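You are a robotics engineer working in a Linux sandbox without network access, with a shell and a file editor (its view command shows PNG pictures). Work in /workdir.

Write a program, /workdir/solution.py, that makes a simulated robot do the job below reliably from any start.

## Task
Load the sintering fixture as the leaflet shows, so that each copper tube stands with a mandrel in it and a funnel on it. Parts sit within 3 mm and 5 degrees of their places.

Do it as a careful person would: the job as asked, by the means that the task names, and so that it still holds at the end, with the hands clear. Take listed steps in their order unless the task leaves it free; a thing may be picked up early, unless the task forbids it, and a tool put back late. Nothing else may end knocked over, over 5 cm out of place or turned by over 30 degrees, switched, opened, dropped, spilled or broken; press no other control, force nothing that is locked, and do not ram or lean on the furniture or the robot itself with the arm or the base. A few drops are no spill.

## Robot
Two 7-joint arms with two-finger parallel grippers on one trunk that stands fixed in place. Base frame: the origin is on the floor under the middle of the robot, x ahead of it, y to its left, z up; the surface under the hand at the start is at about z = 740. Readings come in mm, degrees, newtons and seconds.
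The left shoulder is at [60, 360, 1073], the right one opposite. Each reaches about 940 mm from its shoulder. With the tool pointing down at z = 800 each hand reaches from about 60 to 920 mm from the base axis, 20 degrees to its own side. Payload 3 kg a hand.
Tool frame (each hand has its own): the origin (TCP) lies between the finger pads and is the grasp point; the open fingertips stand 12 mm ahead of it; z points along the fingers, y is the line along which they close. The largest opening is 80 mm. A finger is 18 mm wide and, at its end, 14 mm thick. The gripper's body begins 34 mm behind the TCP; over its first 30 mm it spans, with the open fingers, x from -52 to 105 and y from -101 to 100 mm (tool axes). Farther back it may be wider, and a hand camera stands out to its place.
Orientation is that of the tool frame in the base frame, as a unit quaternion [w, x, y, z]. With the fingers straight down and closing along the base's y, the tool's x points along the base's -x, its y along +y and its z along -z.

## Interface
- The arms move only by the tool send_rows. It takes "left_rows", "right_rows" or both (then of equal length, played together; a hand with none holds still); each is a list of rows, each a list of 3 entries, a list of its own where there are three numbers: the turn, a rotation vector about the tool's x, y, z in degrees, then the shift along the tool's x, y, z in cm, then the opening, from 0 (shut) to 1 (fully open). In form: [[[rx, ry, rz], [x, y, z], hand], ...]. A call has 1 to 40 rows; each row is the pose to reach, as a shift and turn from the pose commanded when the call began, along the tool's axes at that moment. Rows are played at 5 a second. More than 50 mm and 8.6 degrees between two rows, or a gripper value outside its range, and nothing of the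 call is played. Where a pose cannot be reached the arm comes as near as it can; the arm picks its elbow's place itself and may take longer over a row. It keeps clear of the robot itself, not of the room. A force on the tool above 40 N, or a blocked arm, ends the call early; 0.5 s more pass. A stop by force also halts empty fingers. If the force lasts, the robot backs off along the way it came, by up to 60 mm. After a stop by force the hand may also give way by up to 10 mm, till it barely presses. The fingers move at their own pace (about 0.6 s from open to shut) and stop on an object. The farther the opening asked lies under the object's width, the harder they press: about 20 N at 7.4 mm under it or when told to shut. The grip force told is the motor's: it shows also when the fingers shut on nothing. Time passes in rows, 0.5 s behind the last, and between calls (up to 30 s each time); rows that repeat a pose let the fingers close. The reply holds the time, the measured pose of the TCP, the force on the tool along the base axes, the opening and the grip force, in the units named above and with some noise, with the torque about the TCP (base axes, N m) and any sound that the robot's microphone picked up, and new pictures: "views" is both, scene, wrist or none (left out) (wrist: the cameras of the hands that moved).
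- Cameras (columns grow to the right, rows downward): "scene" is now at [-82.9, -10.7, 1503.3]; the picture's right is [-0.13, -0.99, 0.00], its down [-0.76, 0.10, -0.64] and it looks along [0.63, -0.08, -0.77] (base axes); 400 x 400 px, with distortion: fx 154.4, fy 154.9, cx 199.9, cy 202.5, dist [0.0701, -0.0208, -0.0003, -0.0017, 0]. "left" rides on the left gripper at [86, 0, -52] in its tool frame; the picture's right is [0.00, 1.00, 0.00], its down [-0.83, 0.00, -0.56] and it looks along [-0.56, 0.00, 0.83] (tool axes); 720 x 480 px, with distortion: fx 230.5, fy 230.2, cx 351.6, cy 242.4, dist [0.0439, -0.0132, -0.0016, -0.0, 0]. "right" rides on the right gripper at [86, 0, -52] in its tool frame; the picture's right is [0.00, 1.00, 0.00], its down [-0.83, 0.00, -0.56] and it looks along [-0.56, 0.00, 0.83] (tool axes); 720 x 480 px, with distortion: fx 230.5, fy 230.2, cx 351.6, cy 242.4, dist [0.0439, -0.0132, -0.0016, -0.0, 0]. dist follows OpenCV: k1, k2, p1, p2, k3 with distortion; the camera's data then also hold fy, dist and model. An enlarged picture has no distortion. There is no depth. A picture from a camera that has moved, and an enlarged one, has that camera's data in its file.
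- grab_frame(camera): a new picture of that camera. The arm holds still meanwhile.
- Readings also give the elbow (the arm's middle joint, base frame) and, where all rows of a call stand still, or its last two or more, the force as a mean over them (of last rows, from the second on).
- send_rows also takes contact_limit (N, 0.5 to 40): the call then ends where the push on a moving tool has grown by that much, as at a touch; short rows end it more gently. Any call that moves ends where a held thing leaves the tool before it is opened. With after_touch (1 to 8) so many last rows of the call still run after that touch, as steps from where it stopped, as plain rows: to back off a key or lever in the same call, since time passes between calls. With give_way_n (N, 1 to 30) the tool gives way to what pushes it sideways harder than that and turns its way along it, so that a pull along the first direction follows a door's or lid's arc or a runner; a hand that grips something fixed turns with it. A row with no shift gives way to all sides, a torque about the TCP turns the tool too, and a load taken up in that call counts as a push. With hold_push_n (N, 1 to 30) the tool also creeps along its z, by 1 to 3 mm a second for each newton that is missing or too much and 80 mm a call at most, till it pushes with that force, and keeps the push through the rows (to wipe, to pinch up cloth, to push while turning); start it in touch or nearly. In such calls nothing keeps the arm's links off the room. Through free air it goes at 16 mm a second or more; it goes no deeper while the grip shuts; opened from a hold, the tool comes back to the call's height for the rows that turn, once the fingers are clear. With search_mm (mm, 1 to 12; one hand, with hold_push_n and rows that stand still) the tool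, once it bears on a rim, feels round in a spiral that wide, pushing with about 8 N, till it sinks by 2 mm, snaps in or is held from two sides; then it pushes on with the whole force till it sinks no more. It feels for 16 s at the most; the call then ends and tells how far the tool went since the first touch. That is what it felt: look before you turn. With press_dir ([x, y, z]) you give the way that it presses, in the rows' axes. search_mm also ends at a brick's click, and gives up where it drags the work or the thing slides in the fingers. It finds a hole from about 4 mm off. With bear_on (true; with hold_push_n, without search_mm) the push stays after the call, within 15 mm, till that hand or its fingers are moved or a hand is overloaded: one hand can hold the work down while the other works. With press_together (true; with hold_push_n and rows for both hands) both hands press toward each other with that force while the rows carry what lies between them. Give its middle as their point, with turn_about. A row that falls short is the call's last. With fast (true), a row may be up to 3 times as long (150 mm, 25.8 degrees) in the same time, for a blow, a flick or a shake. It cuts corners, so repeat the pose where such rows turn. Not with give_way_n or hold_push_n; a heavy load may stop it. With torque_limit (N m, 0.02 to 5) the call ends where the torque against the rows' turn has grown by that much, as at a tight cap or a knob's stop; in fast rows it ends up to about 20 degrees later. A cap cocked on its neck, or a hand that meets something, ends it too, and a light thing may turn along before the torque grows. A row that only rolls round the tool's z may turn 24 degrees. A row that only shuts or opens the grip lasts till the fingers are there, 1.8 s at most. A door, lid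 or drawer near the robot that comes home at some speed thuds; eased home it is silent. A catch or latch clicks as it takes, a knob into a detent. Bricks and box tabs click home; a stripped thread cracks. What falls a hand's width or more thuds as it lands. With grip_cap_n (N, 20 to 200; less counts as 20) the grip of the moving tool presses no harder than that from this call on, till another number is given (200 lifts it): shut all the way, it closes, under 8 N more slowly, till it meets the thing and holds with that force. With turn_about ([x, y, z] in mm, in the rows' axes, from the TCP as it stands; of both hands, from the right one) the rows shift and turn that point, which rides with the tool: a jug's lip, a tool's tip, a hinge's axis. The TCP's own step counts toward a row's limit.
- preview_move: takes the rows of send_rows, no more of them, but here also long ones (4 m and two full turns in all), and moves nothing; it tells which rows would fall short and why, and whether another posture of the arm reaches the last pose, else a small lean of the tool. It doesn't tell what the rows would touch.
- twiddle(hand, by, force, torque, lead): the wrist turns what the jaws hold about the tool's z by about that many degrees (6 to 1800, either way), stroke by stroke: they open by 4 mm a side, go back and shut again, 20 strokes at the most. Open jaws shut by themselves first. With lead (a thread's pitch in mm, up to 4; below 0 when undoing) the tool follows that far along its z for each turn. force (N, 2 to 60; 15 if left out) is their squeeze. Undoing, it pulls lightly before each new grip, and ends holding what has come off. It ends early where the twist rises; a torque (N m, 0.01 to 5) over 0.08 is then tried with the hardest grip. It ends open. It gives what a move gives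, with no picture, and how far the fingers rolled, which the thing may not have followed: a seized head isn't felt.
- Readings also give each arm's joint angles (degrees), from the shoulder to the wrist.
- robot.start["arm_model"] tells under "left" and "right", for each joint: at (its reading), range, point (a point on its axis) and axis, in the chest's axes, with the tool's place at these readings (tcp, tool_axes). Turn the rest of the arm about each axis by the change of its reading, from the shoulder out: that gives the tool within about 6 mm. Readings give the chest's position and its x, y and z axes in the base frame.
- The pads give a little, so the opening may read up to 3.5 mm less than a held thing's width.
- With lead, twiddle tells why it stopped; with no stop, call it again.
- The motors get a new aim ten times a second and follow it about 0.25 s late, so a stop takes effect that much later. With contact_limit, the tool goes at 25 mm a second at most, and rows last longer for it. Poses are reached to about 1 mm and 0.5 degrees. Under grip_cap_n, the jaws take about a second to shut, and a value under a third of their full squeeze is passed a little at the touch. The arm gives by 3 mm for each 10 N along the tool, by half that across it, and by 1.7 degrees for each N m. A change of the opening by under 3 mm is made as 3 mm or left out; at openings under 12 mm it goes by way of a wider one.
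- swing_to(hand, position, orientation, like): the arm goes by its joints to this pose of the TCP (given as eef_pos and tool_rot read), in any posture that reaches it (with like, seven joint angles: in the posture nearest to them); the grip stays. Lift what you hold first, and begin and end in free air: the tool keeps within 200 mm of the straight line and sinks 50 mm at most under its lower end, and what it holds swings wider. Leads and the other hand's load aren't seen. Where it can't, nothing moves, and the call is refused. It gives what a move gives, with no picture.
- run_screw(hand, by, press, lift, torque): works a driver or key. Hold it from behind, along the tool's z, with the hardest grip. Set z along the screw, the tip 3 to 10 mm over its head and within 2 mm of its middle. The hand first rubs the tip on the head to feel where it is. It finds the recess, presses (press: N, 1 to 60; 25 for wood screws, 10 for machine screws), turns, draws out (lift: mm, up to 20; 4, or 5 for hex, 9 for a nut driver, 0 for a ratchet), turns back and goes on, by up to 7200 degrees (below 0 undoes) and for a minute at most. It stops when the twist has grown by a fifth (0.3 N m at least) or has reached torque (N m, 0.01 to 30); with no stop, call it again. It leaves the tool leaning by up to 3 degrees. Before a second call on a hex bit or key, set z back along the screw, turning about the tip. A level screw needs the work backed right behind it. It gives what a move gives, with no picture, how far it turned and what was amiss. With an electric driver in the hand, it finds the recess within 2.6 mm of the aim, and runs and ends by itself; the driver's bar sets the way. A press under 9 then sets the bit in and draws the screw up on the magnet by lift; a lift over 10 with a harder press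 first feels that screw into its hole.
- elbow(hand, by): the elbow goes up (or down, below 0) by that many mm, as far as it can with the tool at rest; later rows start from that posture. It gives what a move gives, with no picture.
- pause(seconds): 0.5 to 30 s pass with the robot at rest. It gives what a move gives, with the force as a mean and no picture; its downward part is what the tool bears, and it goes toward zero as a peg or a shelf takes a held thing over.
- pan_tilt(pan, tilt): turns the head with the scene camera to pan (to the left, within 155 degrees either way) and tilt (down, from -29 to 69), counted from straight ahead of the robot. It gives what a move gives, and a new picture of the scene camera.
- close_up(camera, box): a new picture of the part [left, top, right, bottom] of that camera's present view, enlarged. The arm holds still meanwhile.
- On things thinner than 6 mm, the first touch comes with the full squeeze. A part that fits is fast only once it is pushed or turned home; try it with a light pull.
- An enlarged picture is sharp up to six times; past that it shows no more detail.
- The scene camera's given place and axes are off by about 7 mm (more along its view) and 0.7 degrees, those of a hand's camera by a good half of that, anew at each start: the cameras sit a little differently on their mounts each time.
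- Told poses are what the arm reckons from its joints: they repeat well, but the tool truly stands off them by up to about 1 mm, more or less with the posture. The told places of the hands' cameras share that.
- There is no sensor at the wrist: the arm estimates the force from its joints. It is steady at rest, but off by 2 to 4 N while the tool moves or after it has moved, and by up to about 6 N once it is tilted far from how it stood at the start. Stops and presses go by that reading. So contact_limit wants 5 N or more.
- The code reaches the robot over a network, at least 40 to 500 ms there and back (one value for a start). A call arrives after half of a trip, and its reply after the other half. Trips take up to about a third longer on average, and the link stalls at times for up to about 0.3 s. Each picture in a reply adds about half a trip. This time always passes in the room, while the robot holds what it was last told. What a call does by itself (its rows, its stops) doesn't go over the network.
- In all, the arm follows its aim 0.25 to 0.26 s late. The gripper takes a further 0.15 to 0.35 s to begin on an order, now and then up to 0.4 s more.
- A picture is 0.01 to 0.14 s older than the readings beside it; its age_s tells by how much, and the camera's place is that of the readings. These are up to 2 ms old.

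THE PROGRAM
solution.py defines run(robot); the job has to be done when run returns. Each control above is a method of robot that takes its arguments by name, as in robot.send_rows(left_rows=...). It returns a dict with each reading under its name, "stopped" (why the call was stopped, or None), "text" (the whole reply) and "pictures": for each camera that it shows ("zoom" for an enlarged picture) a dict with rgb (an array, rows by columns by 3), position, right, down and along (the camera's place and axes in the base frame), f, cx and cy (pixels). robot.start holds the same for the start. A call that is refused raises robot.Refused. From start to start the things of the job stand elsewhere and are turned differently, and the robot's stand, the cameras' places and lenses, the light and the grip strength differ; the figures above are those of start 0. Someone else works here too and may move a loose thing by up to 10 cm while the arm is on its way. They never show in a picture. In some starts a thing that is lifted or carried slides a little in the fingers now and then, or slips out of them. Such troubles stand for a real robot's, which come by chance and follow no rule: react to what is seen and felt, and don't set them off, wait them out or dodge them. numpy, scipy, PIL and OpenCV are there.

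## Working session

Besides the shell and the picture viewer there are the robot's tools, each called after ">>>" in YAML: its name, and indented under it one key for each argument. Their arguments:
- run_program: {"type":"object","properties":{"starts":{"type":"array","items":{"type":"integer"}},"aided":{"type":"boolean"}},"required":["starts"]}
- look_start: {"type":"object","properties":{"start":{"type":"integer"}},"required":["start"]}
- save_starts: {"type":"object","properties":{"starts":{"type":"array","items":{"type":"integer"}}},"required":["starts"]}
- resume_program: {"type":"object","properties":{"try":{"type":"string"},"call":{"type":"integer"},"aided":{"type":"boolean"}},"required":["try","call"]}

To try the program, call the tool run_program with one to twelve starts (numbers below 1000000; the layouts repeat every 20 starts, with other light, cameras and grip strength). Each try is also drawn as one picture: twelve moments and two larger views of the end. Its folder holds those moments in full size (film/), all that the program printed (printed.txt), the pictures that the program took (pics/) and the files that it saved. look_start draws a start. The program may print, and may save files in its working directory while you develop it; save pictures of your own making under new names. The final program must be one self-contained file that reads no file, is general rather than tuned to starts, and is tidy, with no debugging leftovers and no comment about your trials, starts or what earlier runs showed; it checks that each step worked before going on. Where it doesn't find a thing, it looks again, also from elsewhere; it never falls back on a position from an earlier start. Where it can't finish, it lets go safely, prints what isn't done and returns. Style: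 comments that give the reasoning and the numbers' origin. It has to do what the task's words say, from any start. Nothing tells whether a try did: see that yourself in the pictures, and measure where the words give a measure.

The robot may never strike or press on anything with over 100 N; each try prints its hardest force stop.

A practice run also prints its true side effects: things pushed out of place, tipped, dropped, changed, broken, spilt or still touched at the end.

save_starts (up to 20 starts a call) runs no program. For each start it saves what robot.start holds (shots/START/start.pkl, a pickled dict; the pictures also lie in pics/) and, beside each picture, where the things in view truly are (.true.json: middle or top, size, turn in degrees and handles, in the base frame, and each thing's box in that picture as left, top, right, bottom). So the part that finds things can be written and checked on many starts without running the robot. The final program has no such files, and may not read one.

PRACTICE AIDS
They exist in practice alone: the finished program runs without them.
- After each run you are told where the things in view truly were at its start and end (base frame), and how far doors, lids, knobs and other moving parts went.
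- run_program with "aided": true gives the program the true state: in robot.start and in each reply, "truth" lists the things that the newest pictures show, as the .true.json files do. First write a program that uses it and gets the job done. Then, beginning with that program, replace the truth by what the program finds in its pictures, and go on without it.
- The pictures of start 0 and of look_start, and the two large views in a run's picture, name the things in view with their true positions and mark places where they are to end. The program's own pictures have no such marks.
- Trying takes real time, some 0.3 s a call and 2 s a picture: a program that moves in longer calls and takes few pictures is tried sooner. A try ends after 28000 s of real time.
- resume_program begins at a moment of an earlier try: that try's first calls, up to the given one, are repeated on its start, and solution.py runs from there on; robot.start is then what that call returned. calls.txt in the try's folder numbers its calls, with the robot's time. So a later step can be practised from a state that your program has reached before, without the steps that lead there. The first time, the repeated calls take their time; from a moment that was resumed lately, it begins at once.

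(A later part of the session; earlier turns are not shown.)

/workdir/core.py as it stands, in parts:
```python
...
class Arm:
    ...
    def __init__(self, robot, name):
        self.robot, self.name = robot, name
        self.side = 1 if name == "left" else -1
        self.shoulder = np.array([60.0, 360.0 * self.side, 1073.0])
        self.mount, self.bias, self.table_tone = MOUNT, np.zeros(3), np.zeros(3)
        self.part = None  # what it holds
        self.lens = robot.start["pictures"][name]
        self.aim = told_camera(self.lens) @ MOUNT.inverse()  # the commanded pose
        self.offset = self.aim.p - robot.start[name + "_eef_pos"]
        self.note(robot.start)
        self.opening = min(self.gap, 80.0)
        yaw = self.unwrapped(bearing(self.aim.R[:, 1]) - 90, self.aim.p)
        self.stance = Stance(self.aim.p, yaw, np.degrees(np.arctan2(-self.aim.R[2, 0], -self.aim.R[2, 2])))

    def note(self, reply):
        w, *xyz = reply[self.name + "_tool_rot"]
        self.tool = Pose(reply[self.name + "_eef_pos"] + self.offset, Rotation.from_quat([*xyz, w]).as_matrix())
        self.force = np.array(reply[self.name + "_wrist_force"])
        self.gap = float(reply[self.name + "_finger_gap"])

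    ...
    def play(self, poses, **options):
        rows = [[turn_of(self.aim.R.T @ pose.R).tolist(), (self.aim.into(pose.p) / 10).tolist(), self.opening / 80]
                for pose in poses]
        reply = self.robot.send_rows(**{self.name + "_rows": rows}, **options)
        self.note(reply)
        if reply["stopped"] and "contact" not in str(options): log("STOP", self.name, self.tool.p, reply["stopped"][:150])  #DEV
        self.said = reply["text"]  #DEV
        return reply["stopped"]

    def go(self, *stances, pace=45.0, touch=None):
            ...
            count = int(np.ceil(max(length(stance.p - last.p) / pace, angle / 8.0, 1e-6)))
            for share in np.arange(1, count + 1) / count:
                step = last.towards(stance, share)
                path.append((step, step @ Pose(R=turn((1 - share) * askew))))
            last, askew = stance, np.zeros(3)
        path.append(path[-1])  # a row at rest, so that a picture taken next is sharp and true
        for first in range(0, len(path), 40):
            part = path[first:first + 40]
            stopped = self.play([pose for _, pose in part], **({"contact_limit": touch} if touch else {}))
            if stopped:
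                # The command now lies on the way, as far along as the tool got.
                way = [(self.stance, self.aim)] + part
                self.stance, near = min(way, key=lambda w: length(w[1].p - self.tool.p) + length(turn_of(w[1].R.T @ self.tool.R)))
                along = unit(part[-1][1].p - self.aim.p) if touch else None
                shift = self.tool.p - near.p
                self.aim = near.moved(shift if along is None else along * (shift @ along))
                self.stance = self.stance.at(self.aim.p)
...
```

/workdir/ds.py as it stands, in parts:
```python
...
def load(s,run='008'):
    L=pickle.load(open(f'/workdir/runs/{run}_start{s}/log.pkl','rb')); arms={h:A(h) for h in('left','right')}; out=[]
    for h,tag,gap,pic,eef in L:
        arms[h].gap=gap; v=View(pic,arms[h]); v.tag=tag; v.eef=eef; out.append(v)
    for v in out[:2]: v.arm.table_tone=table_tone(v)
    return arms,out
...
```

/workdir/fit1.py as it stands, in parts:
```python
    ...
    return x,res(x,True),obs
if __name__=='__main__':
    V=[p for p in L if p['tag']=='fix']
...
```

```bash
cd /workdir && echo 9; head -30 runs/011_start9/log.txt | cut -c1-200; tail -8 runs/011_start9/log.txt; echo 12; tail -34 runs/011_start12/log.txt | cut -c1-200; echo 15; head -52 runs/011_start15/log.txt | tail -41| cut -c1-200; grep -h -i "SLIP\|SLID\|STOP" runs/011_start*/log.txt | cut -c1-170
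```

```text
9
  4     3 base [709.0 -55.0 740.0] 0.71 [1.41, 1.41, 1.1, 1.1, 1.07]
 40    53 cal left [1.1 0.8 8.4] [-1.1 -0.9 0.3] [711.0 -50.4 740.0] 90.13
 40    53 cal right [3.0 -0.9 8.0] [1.1 0.9 1.3] [711.0 -50.4 740.0] 90.13
 40    53 leaflet [877.3 -76.5 740.0] -96.67 0.65
 40    53 find tube 0.96 [751.6 146.5 739.5]
 40    53 find mandrel 1.05 [630.6 -218.5 739.5]
 40    53 find post 0.93 [574.6 239.0 740.2]
 40    53 find guide bar 1.13 [595.8 42.9 739.5]
 40    53 find funnel 0.94 [720.2 -238.3 739.3]
 40    53 find funnel 0.90 [522.3 -354.1 740.3]
 40    53 find funnel 0.90 [769.3 -5.9 740.2]
 40    53 early funnel inf 2.36 [470.0 0.0 740.0]
 40    53 pick funnel right 2.36 [769.3 -5.9 786.2] 15.00 24.00
 42    88   sight [769.3 -5.8 740.8] 0.73
 45    92   steady [2.3 1.0 0.3] 0.00 0.58
 47    95   grip 33.10 [19.1 0.0 42.2] [0.4 0.0 -2.3]
 49    97   hand SLID [0.5 0.1 -0.3] 0.58 [2.4 0.3 -1.3] 0.74
 49    97  put None 1.09 30.13 24.44
 51   101   hand SLID [-0.2 -0.1 0.3] 0.70 [0.5 -0.1 -0.4] 0.78
 53   104   down 1.86 [0.3 0.5 1.9] [0.1 0.3 -0.4]
 56   107   check [0.4 0.3 1.1] 0.20 0.81
 56   107 pick post right 1.90 [571.8 217.2 809.2] 45.00 12.00
 58   111   stand [575.6 240.5 740.7] 0.74
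 58   111   sight [572.3 218.2 753.1] 0.81
 61   115   steady [-0.2 -0.4 0.4] 0.33 0.74
 63   118   grip 17.10 [13.3 0.0 56.3] [2.7 3.3 1.5]
 65   120   hand  [-0.1 0.4 -0.0] 0.68 [-0.1 0.4 0.0] 0.68
 65   120  put -95.00 1.36 165.13 12.75
 67   125   hand  [0.1 0.1 -0.0] 0.73 [0.1 0.1 -0.0] 0.73
 67   125   seat [-0.9 0.6 0.5] 0.77
119   226   stand [751.8 146.0 739.7] 0.57
119   226   sight [771.4 106.6 745.0] 0.51
119   226 pick tube left 3.17 [771.3 106.5 842.7] -30.00 12.00
121   232   stand [732.2 185.9 739.8] 0.63
121   232   sight [751.7 146.2 744.5] 0.76
121   232 pick tube left 3.18 [751.5 146.4 842.8] -30.00 12.00
123   237   stand [751.9 146.2 739.8] 0.58
123   237   sight [771.4 106.8 745.0] 0.51
12
131   244   hand  [0.6 0.4 0.3] 0.67 [0.6 0.4 0.5] 0.67
131   244   seat [-0.9 -0.4 0.3] 0.35
133   251   down -0.17 [0.4 0.7 -0.2] [2.1 1.2 5.9]
136   254   check [0.9 0.3 -1.6] 1.07 0.83
136   254 pick mandrel right 2.34 [650.7 -268.3 865.4] 45.00 12.00
139   268   stand [648.9 -224.3 741.0] 0.67
139   268   sight [651.0 -268.4 747.1] 0.72
142   272   steady [0.5 0.3 0.5] 0.25 0.69
144   275   grip 7.10 [24.7 -0.0 117.8] [0.0 0.2 0.9]
146   277   hand  [1.3 -0.3 -0.4] 0.75 [1.4 -0.3 -0.5] 0.76
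146   277  put 0.00 1.66 29.98 12.36
148   281   hand SLID [-0.4 0.0 0.8] 0.59 [1.9 0.0 -6.2] 0.64
148   281   seat [-1.0 -0.9 0.2] 0.38
148   281   tube top [0.3 0.4 -0.0] 0.50
150   284   down 109.31 [1.5 -0.5 109.3] [-0.2 0.2 1.5]
151   285   down 109.21 [1.8 -0.3 109.2] [0.6 0.6 1.7]
152   286  put 0.00 2.15 14.98 12.89
154   288   hand  [-0.4 -0.0 0.3] 0.61 [-0.5 -0.0 0.5] 0.63
154   288   seat [-0.6 -0.3 0.2] 0.39
154   288   tube top [0.0 -0.4 -0.0] 0.51
156   292   down 108.94 [1.5 0.0 108.9] [0.2 0.6 1.4]
157   293   down 108.93 [1.7 0.3 108.9] [0.6 0.3 2.5]
158   294  put 0.00 2.10 14.98 12.79
160   296   hand  [-0.2 0.1 0.2] 0.63 [-0.2 0.1 0.2] 0.63
160   296   seat [-0.6 -0.8 0.3] 0.39
160   296   tube top [-0.1 -0.1 -0.0] 0.50
162   303   down 6.60 [0.4 0.1 6.6] [-0.8 1.0 0.3]
163   304   down 6.50 [0.7 0.6 6.5] [-0.4 0.4 1.2]
164   306  put 0.00 2.13 14.98 12.68
166   308   hand  [3.3 -0.3 -0.9] 0.67 [3.5 -0.3 -0.7] 0.69
166   308   seat [-0.5 -0.6 0.4] 0.39
166   308   tube top [0.4 0.1 -0.0] 0.48
168   311   down 108.61 [1.6 1.4 108.6] [-0.2 0.5 2.4]
169   313   down 108.50 [2.4 0.6 108.5] [0.1 0.6 2.0]
15
 40    64 pick post left 1.37 [584.2 252.0 808.8] -60.00 12.00
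 43   100   stand [581.1 230.6 740.5] 0.67
 43   100   sight [584.1 252.6 753.1] 0.67
 46   105   steady [-0.1 0.0 0.3] 0.13 0.63
 47   107   grip 17.90 [11.6 -0.0 55.5] [-0.2 0.1 1.6]
 49   108   hand  [-0.6 -0.2 -0.1] 0.63 [-0.6 -0.3 -0.1] 0.63
 49   108  put 95.00 0.71 -45.04 11.69
 51   112   hand  [0.3 -0.1 0.1] 0.59 [0.3 -0.1 0.1] 0.60
 51   112   seat [-0.5 0.1 -0.1] 0.68
 53   117   down 0.77 [0.2 -0.7 0.8] [-0.3 0.7 0.6]
 56   120   check [-0.4 0.3 1.7] 0.31 0.72
 56   120 pick post right 1.17 [578.1 208.8 809.5] 45.00 12.00
 59   132   stand [580.9 230.3 740.5] 0.72
 59   132   sight [577.9 208.3 752.9] 0.73
 62   137   steady [0.2 -0.2 -0.0] 0.27 0.62
 64   140   grip 17.20 [13.0 -0.0 57.3] [2.8 -1.7 0.0]
 66   142   hand SLID [-0.9 -0.3 0.3] 0.39 [-0.7 -0.5 -0.4] 0.44
 66   142  put -95.00 0.59 29.96 11.65
 68   146   hand  [0.3 -0.3 0.1] 0.55 [0.4 -0.3 0.1] 0.55
 68   146   seat [-0.4 0.1 -0.3] 0.64
 70   150   down 0.79 [0.4 0.4 0.8] [0.1 -2.1 4.0]
 73   154   check [-0.6 -0.4 1.3] 0.36 0.76
 73   154 pick guide bar right 1.79 [625.4 -31.0 755.0] 52.59 12.00
 75   158   sight [625.5 -30.8 739.6] 0.70
 78   161   steady [-0.1 0.5 -0.3] 0.00 0.73
 79   163   grip 35.90 [3.2 -0.0 15.8] [0.8 0.1 0.4]
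 81   165   hand  [-0.1 0.6 -0.4] 0.58 [-1.8 0.0 -1.1] 0.46
 81   165  put 0.00 1.25 90.24 11.93
 83   168   hand  [0.3 -0.0 -0.1] 0.56 [1.0 -0.0 -0.3] 0.58
 83   168   seat [-0.5 -0.2 -0.2] 0.55
 85   172   down -0.02 [0.1 0.6 -0.0] [-1.0 1.8 3.8]
 88   175   check [-0.1 -0.1 1.3] 0.04 0.70
 88   175 pick tube left 4.74 [760.9 225.3 842.6] -60.00 36.00
 91   188   stand [754.4 181.9 739.7] 0.57
 91   188   sight [761.0 225.5 745.0] 0.62
 94   193   steady [0.2 0.6 0.8] 0.92 0.65
 96   196   grip 11.70 [56.2 0.0 78.7] [0.2 -1.1 1.8]
 98   197   hand  [-0.4 -0.0 -0.1] 0.67 [-0.1 -0.1 -0.8] 0.71
 98   197  put -48.00 3.18 -30.04 35.44
100   202   hand  [-0.4 -0.1 0.2] 0.66 [-0.4 -0.1 0.1] 0.66
100   202   seat [-0.6 0.8 -0.1] 0.47
 97   166   hand SLID [-0.2 0.3 0.4] 0.39 [-3.0 0.3 11.4] 0.45
 99   170   hand SLID [0.3 -0.3 -0.3] 0.37 [4.1 -0.1 10.7] 0.77
 82   156   hand SLID [0.5 0.3 2.4] 0.41 [1.5 0.0 4.5] 0.74
148   281   hand SLID [-0.4 0.0 0.8] 0.59 [1.9 0.0 -6.2] 0.64
 66   142   hand SLID [-0.9 -0.3 0.3] 0.39 [-0.7 -0.5 -0.4] 0.44
145   285 STOP right [751.5 -346.4 911.0] stopped in row 5 (right hand): the held thing left the tool; the commanded pose is now the measured one
145   285 SLIPPED [751.5 -346.4 911.0] [0.6 1.9 45.5] 0.00 []
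159   305   hand SLID [-0.4 -0.1 0.5] 0.57 [13.1 -0.6 -2.6] 0.63
165   314   hand SLID [-0.4 -0.4 0.2] 0.53 [-12.5 -0.0 -0.2] 0.65
171   327   hand SLID [0.5 0.3 0.7] 0.60 [13.9 -0.2 -0.0] 0.69
127   267   hand SLID [0.0 -0.0 0.2] 0.62 [-0.2 -0.0 0.9] 0.68
143   301   hand SLID [0.1 0.1 0.2] 0.63 [-0.2 0.1 0.8] 0.68
207   433   hand SLID [-0.3 -0.1 0.1] 0.40 [0.0 1.9 -0.6] 0.84
 81   170   hand SLID [0.3 0.2 -0.6] 0.63 [0.4 0.4 -1.5] 0.68
 49    97   hand SLID [0.5 0.1 -0.3] 0.58 [2.4 0.3 -1.3] 0.74
 51   101   hand SLID [-0.2 -0.1 0.3] 0.70 [0.5 -0.1 -0.4] 0.78
```

```bash
cd /workdir && cat > rv.py <<'EOF'
import sys,pickle,glob,cv2,numpy as np
def rec(run): return pickle.load(open(f'/workdir/runs/{run}/rec.pkl','rb'))
def pic(run,n): return cv2.imread(glob.glob(f'/workdir/runs/{run}/pics/{n:03d}_*.png')[0])
def show(run,ns,out='v.png',cols=3,scale=1,dots=True):
    T=rec(run)[2]; ims=[]
    for n in ns:
        im=cv2.resize(pic(run,n)[:480,:720],None,fx=scale,fy=scale,interpolation=cv2.INTER_CUBIC); im=cv2.copyMakeBorder(im,0,int(480*scale)-im.shape[0],0,int(720*scale)-im.shape[1],0)
        for k,t in enumerate([t for t in T if t['n']==n]):
            if dots:
                for u in t['uv']: cv2.circle(im,tuple(np.rint(((u+.5)*scale-.5)*16).astype(int).tolist()),12,[(0,0,255),(0,255,0),(255,0,255)][k%3],-1,cv2.LINE_AA,4)
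            cv2.putText(im,t['line'][:80],(3,14+14*k),0,.42,(0,255,255))
        ims.append(im)
    while len(ims)%cols: ims.append(ims[0]*0)
    cv2.imwrite(out,np.vstack([np.hstack(ims[i:i+cols]) for i in range(0,len(ims),cols)]))
def calls(run,a,b):
    for i,(name,k,r) in enumerate(rec(run)[1],1):
        if a<=i<=b and name=='send_rows':
            h='left' if 'left_rows' in k else 'right'
            print(i,h,len(k[h+'_rows']),np.round(k[h+'_rows'][-1][1],1),k.get('contact_limit'),r[h+'_eef_pos'],r[h+'_wrist_force'],r[h+'_finger_gap'],r[h+'_joint angles'],(r['stopped'] or '')[:160])
if __name__=='__main__':
    if sys.argv[2]=='c': calls(sys.argv[1],int(sys.argv[3]),int(sys.argv[4]))
    else: show(sys.argv[1],[int(a) for a in sys.argv[2:]],cols=2 if len(sys.argv)<=6 else 3)
EOF
python rv.py 011_start2 c 135 147; python rv.py 011_start15 c 89 104; tail -n +53 runs/011_start15/log.txt | head -12; python rv.py 011_start12 146 148 160 166
```

```text
135 left 21 [ 52.1  36.  -31.6] None [341.2, 500.1, 1088.3] [-0.2, -0.2, -0.3] 26.0 [-9.5, -46.0, -15.0, 155.3, -11.3, 69.8, -16.3] 
136 right 14 [-29.4   1.1  16.4] None [638.6, -486.8, 925.8] [1.2, -0.5, 0.1] 20.6 [-30.2, 18.9, 18.5, 117.4, -8.7, 45.0, 37.7] 
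138 right 2 [-0.   0.1  2.5] None [639.7, -486.0, 900.9] [0.7, -0.5, 0.2] 20.6 [-29.4, 21.6, 17.7, 117.6, -9.9, 42.2, 38.5] 
139 right 2 [0.  0.  3.4] 7.0 [639.6, -485.9, 866.8] [2.2, -0.6, 1.1] 20.6 [-28.4, 25.3, 16.3, 117.9, -11.5, 38.3, 39.6] 
140 right 2 [0. 0. 0.] 7.0 [639.7, -486.1, 867.0] [2.2, -0.6, 1.4] 20.6 [-28.4, 25.2, 16.3, 117.9, -11.5, 38.3, 39.6] 
141 right 3 [-0.   0.  -5.9] None [639.5, -486.1, 925.8] [0.6, -0.2, -0.5] 20.6 [-29.2, 18.9, 17.6, 117.2, -8.3, 45.0, 37.4] 
142 right 5 [-0.   0.  -0.1] None [639.5, -486.4, 927.2] [0.9, -0.4, -0.5] 20.6 [-29.2, 18.8, 17.6, 117.1, -8.2, 45.1, 37.4] 
144 right 2 [-0.  -0.   2.5] None [639.4, -485.9, 901.7] [1.1, -0.3, 1.3] 20.6 [-28.6, 21.3, 16.8, 117.7, -9.4, 42.2, 38.2] 
145 right 2 [0.  0.  3.5] 7.0 [639.4, -486.6, 867.0] [0.9, -1.4, -0.6] 20.6 [-27.6, 25.1, 15.5, 117.9, -10.9, 38.3, 39.1] 
146 right 2 [0. 0. 0.] 7.0 [639.5, -486.6, 867.2] [1.0, -1.3, -0.6] 20.6 [-27.6, 25.1, 15.5, 117.9, -10.9, 38.3, 39.1] 
147 right 3 [-0.  0. -6.] None [639.5, -486.6, 927.2] [1.8, -1.6, -0.4] 20.6 [-28.3, 18.7, 16.7, 117.1, -7.8, 45.1, 37.0] 
89 right 19 [ 39.1  42.2 -31.3] None [341.5, -499.9, 1088.7] [0.4, 1.1, 1.2] 49.9 [-45.0, -46.2, 16.2, 155.2, 12.4, 70.2, -38.0] 
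90 left 19 [-42.1 -27.5  18.9] None [761.3, 225.2, 900.1] [-0.3, -0.4, 1.7] 25.7 [32.1, 38.2, -29.3, 99.5, 74.0, 45.4, -103.3] 
92 left 2 [1.5 0.  2. ] None [761.7, 225.0, 875.3] [-0.6, -0.3, 1.9] 25.7 [30.9, 40.7, -27.6, 98.8, 76.1, 44.4, -105.5] 
93 left 2 [ 1.9 -0.   2.7] 7.0 [761.8, 224.8, 843.1] [-0.8, -0.3, 3.0] 25.7 [30.5, 44.4, -27.1, 97.4, 79.7, 43.9, -108.4] 
95 left 2 [ 0.1 -0.  -0.2] 7.0 [760.1, 226.4, 843.2] [0.1, -0.9, 1.9] 25.7 [30.4, 44.2, -27.1, 97.8, 79.7, 43.9, -108.7] 
96 left 2 [0. 0. 0.] None [760.2, 226.4, 843.3] [0.2, -1.1, 1.8] 11.7 [30.5, 44.2, -27.1, 97.8, 79.7, 43.9, -108.7] 
97 left 5 [-2.6  0.  -3.6] None [759.9, 226.6, 888.9] [0.1, 0.1, -1.3] 11.7 [31.7, 39.1, -28.7, 99.6, 75.1, 45.0, -104.6] 
99 left 16 [-26.1 -16.3  12.1] None [760.7, -99.0, 944.4] [0.0, -1.4, -0.3] 11.7 [63.1, 57.1, -41.0, 75.4, 55.4, 27.4, -25.4] 
101 left 3 [0.9 0.1 1.1] None [759.8, -98.3, 930.2] [0.9, 0.1, -0.5] 11.7 [62.5, 58.0, -39.9, 75.1, 55.7, 26.9, -25.7] 
102 left 3 [5.1 0.  7.2] 7.0 [760.5, -98.9, 845.3] [-0.5, 0.9, 4.7] 11.7 [58.2, 65.6, -33.4, 70.9, 58.1, 20.6, -28.1] 
103 left 2 [0. 0. 0.] None [760.5, -99.0, 845.4] [0.4, 0.2, 0.7] 25.7 [58.2, 65.6, -33.4, 70.9, 57.9, 20.6, -28.0] 
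104 left 4 [-3.3  0.  -4.6] None [760.3, -98.4, 898.6] [0.2, 0.3, -0.3] 25.7 [60.0, 59.9, -35.9, 74.3, 54.9, 23.7, -26.1] 
102   209   down 0.83 [0.5 -1.1 0.8] [-0.5 0.9 4.7]
105   212   check [-0.1 -0.6 -0.4] 1.81 0.61
105   212 pick tube left 3.55 [754.4 181.9 842.7] -60.00 24.00
107   217   stand [754.4 182.4 739.9] 0.56
107   217   sight [754.2 182.2 745.1] 0.60
110   221   steady [1.0 -2.0 0.6] 0.65 0.86
112   224   grip 11.30 [40.9 0.0 87.1] [0.0 1.0 0.0]
114   225   hand  [1.5 -0.0 -0.5] 0.80 [1.5 -0.0 -0.5] 0.80
114   225  put 0.00 2.59 -30.04 25.41
116   229   hand  [0.1 0.0 0.2] 0.70 [0.1 -0.0 0.2] 0.72
116   229   seat [-0.5 0.5 0.1] 0.42
118   236   down 0.46 [0.4 -0.8 0.5] [-1.4 1.0 5.5]Traceback (most recent call last):
  File "/workdir/rv.py", line 22, in <module>
    else: show(sys.argv[1],[int(a) for a in sys.argv[2:]],cols=2 if len(sys.argv)<=6 else 3)
          ~~~~^^^^^^^^^^^^^^^^^^^^^^^^^^^^^^^^^^^^^^^^^^^^^^^^^^^^^^^^^^^^^^^^^^^^^^^^^^^^^^
  File "/workdir/rv.py", line 7, in show
    im=cv2.resize(pic(run,n)[:480,:720],None,fx=scale,fy=scale,interpolation=cv2.INTER_CUBIC); im=cv2.copyMakeBorder(im,0,int(480*scale)-im.shape[0],0,int(720*scale)-im.shape[1],0)
                  ~~~^^^^^^^
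  File "/workdir/rv.py", line 3, in pic
    def pic(run,n): return cv2.imread(glob.glob(f'/workdir/runs/{run}/pics/{n:03d}_*.png')[0])
                                      ~~~~~~~~~~~~~~~~~~~~~~~~~~~~~~~~~~~~~~~~~~~~~~~~~~~~^^^
IndexError: list index out of range
```

View /workdir/v.png

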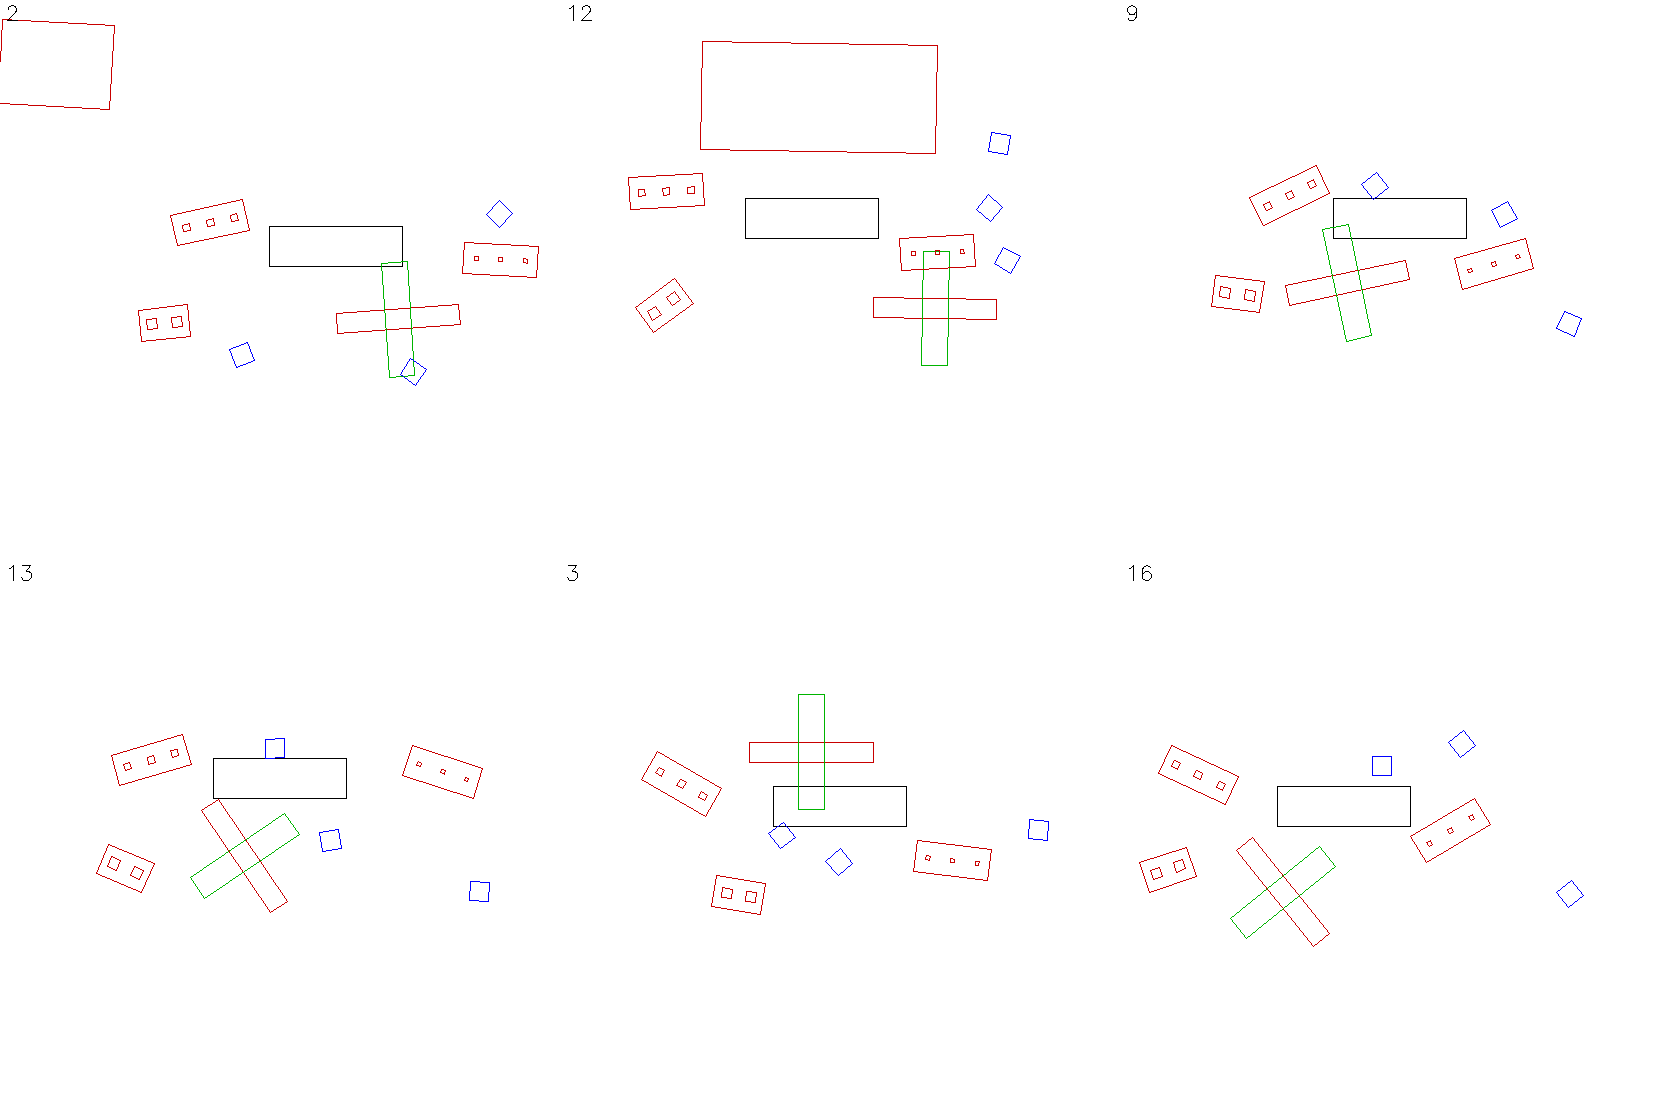

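```bash
cd /workdir && ls && wc -l src/*.py && cat build.sh && cat src/a_geometry.py
```

```text
base2.py
base_dev.py
build.sh
cal.pkl
core.py
dev.py
ds.py
fit0.py
fit1.py
pics
runs
rv.py
sheet.py
shots
solution.py
src
start0
t1.py
t10.py
t2.py
t3.py
t4.py
t5.py
t6.py
t7.py
t8.py
t9.py
v.png
v2.png
x.pkl
  227 src/a_geometry.py
  275 src/b_vision.py
  121 src/c_survey.py
  138 src/d_arm.py
  171 src/e_plan.py
  409 src/f_job.py
   24 src/z_dev.py
 1365 total
#!/bin/sh
cd /workdir; cat src/[a-z]_*.py > core.py
if [ "$1" = final ]; then grep -v '#DEV$' core.py | sed -e :a -e '/^\n*$/{$d;N;ba' -e '}' > solution.py; else cp core.py solution.py; fi
python -c "import ast;ast.parse(open('/workdir/solution.py').read())"
"""Load the sintering fixture as its leaflet shows.

Order of the leaflet: two ceramic posts into the base's outer holes, the guide bar
onto the posts, three tubes through the bar, a mandrel into each tube, a funnel onto
each tube.

Everything is found by laying the outline of a known shape on the edges in the hand
cameras' pictures. The clamped base is the target that calibrates those cameras. Each
part is measured where it stands, again in the fingers, and once more in its seat.

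Lengths are mm, angles degrees, forces N. A shape's frame has its origin in the middle
of its underside, z up and x along its length.
"""
import itertools

import cv2
import numpy as np
from scipy.ndimage import map_coordinates
from scipy.optimize import least_squares
from scipy.spatial.transform import Rotation

TABLE = 740.0
UP = np.array([0.0, 0.0, 1.0])


# ------------------------------------------------------------------ geometry

def turn(vector):
    return Rotation.from_rotvec(vector, degrees=True).as_matrix()


def turn_of(matrix):
    return Rotation.from_matrix(matrix).as_rotvec(degrees=True)


def unit(v):
    return v / np.maximum(np.linalg.norm(v, axis=-1, keepdims=True), 1e-9)


def length(v):
    return float(np.linalg.norm(v))


def wrap(angle, period=360.0):
    return (angle + period / 2) % period - period / 2


def bearing(v):
    return float(np.degrees(np.arctan2(v[1], v[0])))


def grid(*axes):
    return np.stack(np.meshgrid(*axes, indexing="ij"), -1).reshape(-1, len(axes))


def spaced(low, high, step):
    return np.linspace(low, high, int(np.ceil(abs(high - low) / step)) + 1)


class Pose:
    """A frame: origin p, and axes as the columns of R."""

    def __init__(self, p=(0, 0, 0), R=np.eye(3)):
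        self.p, self.R = np.array(p, float), np.array(R, float)

    def __matmul__(self, other):
        return Pose(self.out(other.p), self.R @ other.R)

    def out(self, points):
        return np.asarray(points, float) @ self.R.T + self.p

    def into(self, points):
        return (np.asarray(points, float) - self.p) @ self.R

    def inverse(self):
        return Pose(-self.p @ self.R, self.R.T)

    def moved(self, shift):
        return Pose(self.p + shift, self.R)

    def nudged(self, by, about):
        """Shifted by by[:3] and turned by by[3:], both in the frame `about`."""
        return about @ Pose(by[:3], turn(by[3:])) @ about.inverse() @ self

    @property
    def yaw(self):
        return bearing(self.R[:, 0])

    @property
    def tilt(self):
        return float(np.degrees(np.arccos(np.clip(self.R[2, 2], -1, 1))))


def upright(p, yaw=0.0):
    return Pose(p, turn([0, 0, yaw]))


# ------------------------------------------------------------------ shapes
# outline(eye) gives the edges seen from `eye` (own frame) as points, their tangents
# and their weights; `skin` is a cloud of surface points for clearance checks.

class Block:
    """A box with a row of chamfered holes, given as (x, radius)."""

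    def __init__(self, size, holes=(), chamfer=1.7):
        self.size, self.holes, self.chamfer = np.array(size, float), holes, chamfer
        self.height = self.size[2]
        a, b, h = self.size / [2, 2, 1]
        cloud = grid(spaced(-a, a, 7), spaced(-b, b, 7), spaced(0, h, 8))
        self.skin = cloud[(abs(cloud[:, 0]) == a) | (abs(cloud[:, 1]) == b) | (cloud[:, 2] == h)]

    def outline(self, eye):
        half, points, tangents = self.size / 2, [], []
        for across, sign in itertools.product((0, 1), (-1, 1)):
            along = np.eye(3)[1 - across]
            run = spaced(2 - half[1 - across], half[1 - across] - 2, 3 if across else 2)
            foot = run[:, None] * along + sign * half[across] * np.eye(3)[across]
            # A side that is seen clearly adds its lower edge, thinly: shadow blurs it.
            edges = [foot + self.height * UP]
            if sign * eye[across] - half[across] > 0.15 * eye[2]:
                edges.append(foot[::3])
            points += edges
            tangents += [np.tile(along, (len(edge), 1)) for edge in edges]
        angle = np.linspace(0, 2 * np.pi, 16, endpoint=False)
        ring = np.c_[np.cos(angle), np.sin(angle), 0 * angle]
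        for x, radius in self.holes:
            points.append(radius * ring + [x, 0, self.height - self.chamfer])
            tangents.append(np.cross(UP, ring))
        points = np.vstack(points)
        return points, np.vstack(tangents), np.ones(len(points))


class Turned:
    """A solid of revolution; the profile (z, radius) runs up its outside."""

    def __init__(self, profile, mouth=None):
        outside = np.array(profile, float)
        self.height, self.radius = outside[-1, 0], outside[:, 1].max()
        self.outside = outside
        top = [(self.height, 0)] if mouth is None else [(self.height, mouth), (self.height - 1, mouth)]
        self.profile = np.vstack([(0, 0), outside, top])
        z, angle = grid(spaced(0, self.height, 5),
                        np.linspace(0, 2 * np.pi, int(self.radius) + 5, endpoint=False)).T
        r = self.radius_at(z)
        self.skin = np.c_[r * np.cos(angle), r * np.sin(angle), z]

    def radius_at(self, z):
        return np.interp(z, *self.outside.T, left=0, right=0)

    def outline(self, eye):
        far, towards = np.hypot(eye[0], eye[1]), np.arctan2(eye[1], eye[0])
        steps = np.diff(self.profile, axis=0)
        normals = unit(np.c_[-steps[:, 1], steps[:, 0]])
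        rows = []
        # Flanks: the two lines on each cone along which the sight grazes it.
        for (z0, r0), (dz, dr) in zip(self.profile, steps):
            cosine = (r0 + dr / dz * (eye[2] - z0)) / max(far, 1e-6) if dz > 2 else 1
            if abs(cosine) < 1:
                share = spaced(0.1, 0.9, 2 / dz)
                for angle in towards + np.arccos(cosine) * np.array([-1, 1]):
                    out = np.array([np.cos(angle), np.sin(angle), 0])
                    run = dr * out + dz * UP
                    rows += [[*(r0 * out + z0 * UP + s * run), *unit(run), 1] for s in share]
        # Rims: where a face in sight meets one out of sight, or makes a sharp corner.
        # They alone tell how far the part is along its axis, so they count double.
        for k in range(1, len(steps)):
            z, r = self.profile[k]
            angle = np.linspace(0, 2 * np.pi, int(24 + 2 * r), endpoint=False)
            out = np.c_[np.cos(angle), np.sin(angle), 0 * angle]
            facing = [n[0] * (eye[2] - z) + n[1] * (out @ eye - r) > 0 for n in normals[k - 1:k + 1]]
            sharp = normals[k - 1] @ normals[k] < 0.6
            keep = (facing[0] != facing[1]) | (sharp & facing[0] & facing[1])
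            rows += [[*(r * o + z * UP), *np.cross(UP, o), 2] for o in out[keep]]
        rows = np.array(rows)
        sight = rows[:, None, :3] + unit(eye - rows[:, :3])[:, None] * np.arange(1.5, 70, 1.5)[:, None]
        hidden = (np.hypot(sight[..., 0], sight[..., 1]) < self.radius_at(sight[..., 2]) - 0.25).any(1)
        rows = rows[~hidden]
        return rows[:, :3], rows[:, 3:6], rows[:, 6]


class Group:
    """Shapes that stand together, each as (shape, pose, height under which it is hidden)."""

    def __init__(self, members):
        self.members = members

    def outline(self, eye):
        rows = []
        for shape, pose, above in self.members:
            points, tangents, weights = shape.outline(pose.into(eye))
            row = np.c_[pose.out(points), tangents @ pose.R.T, weights]
            rows.append(row[row[:, 2] >= above])
        rows = np.vstack(rows)
        return rows[:, :3], rows[:, 3:6], rows[:, 6]


class Leaflet:
    """An A3 sheet that stands on its long edge and leans back along y by 28 degrees."""

    WIDTH, SLOPE = 420, 298
    RISE = np.array([0, np.sin(np.radians(28)), np.cos(np.radians(28))])

    def __init__(self):
        self.skin = self.points(grid(spaced(-220, 220, 10), spaced(0, self.SLOPE + 10, 10))) - [0, 5, 0]

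    def points(self, uv):
        return uv[:, :1] * [1, 0, 0] + uv[:, 1:] * self.RISE

    def outline(self, eye):
        sides = grid([-self.WIDTH / 2, self.WIDTH / 2], spaced(5, self.SLOPE - 5, 5))
        top = grid(spaced(5 - self.WIDTH / 2, self.WIDTH / 2 - 5, 5), [self.SLOPE])
        tangents = np.vstack([np.tile(self.RISE, (len(sides), 1)), np.tile([1.0, 0, 0], (len(top), 1))])
        return self.points(np.vstack([sides, top])), tangents, np.ones(len(tangents))


# Sizes of the kit, measured from enlarged side and top views of each piece.
POST_X, TUBE_X = (-95.0, 95.0), (-48.0, 0.0, 48.0)
BASE = Block((236, 70, 28), [(x, 5.15) for x in POST_X] + [(x, 6.2) for x in TUBE_X])
BAR = Block((220, 36, 12), [(x, 4.6) for x in POST_X] + [(x, 6.7) for x in TUBE_X])
CLAMP = Block((26, 22, 40))
SHORT_STAND, LONG_STAND = Block((88, 56, 30)), Block((132, 56, 30))
POST = Turned([(0, 4), (1, 5), (18, 5), (18, 9), (63, 9), (63, 4), (77, 4), (81, 2)])
TUBE = Turned([(0, 4.2), (8, 6), (110, 6)], mouth=4.8)
MANDREL = Turned([(0, 1.7), (3.5, 3.5), (131.5, 3.5), (135, 1.7)])
FUNNEL = Turned([(0, 12), (34, 12), (40.5, 17), (50, 17)], mouth=14.5)

LEAFLET = Leaflet()
```

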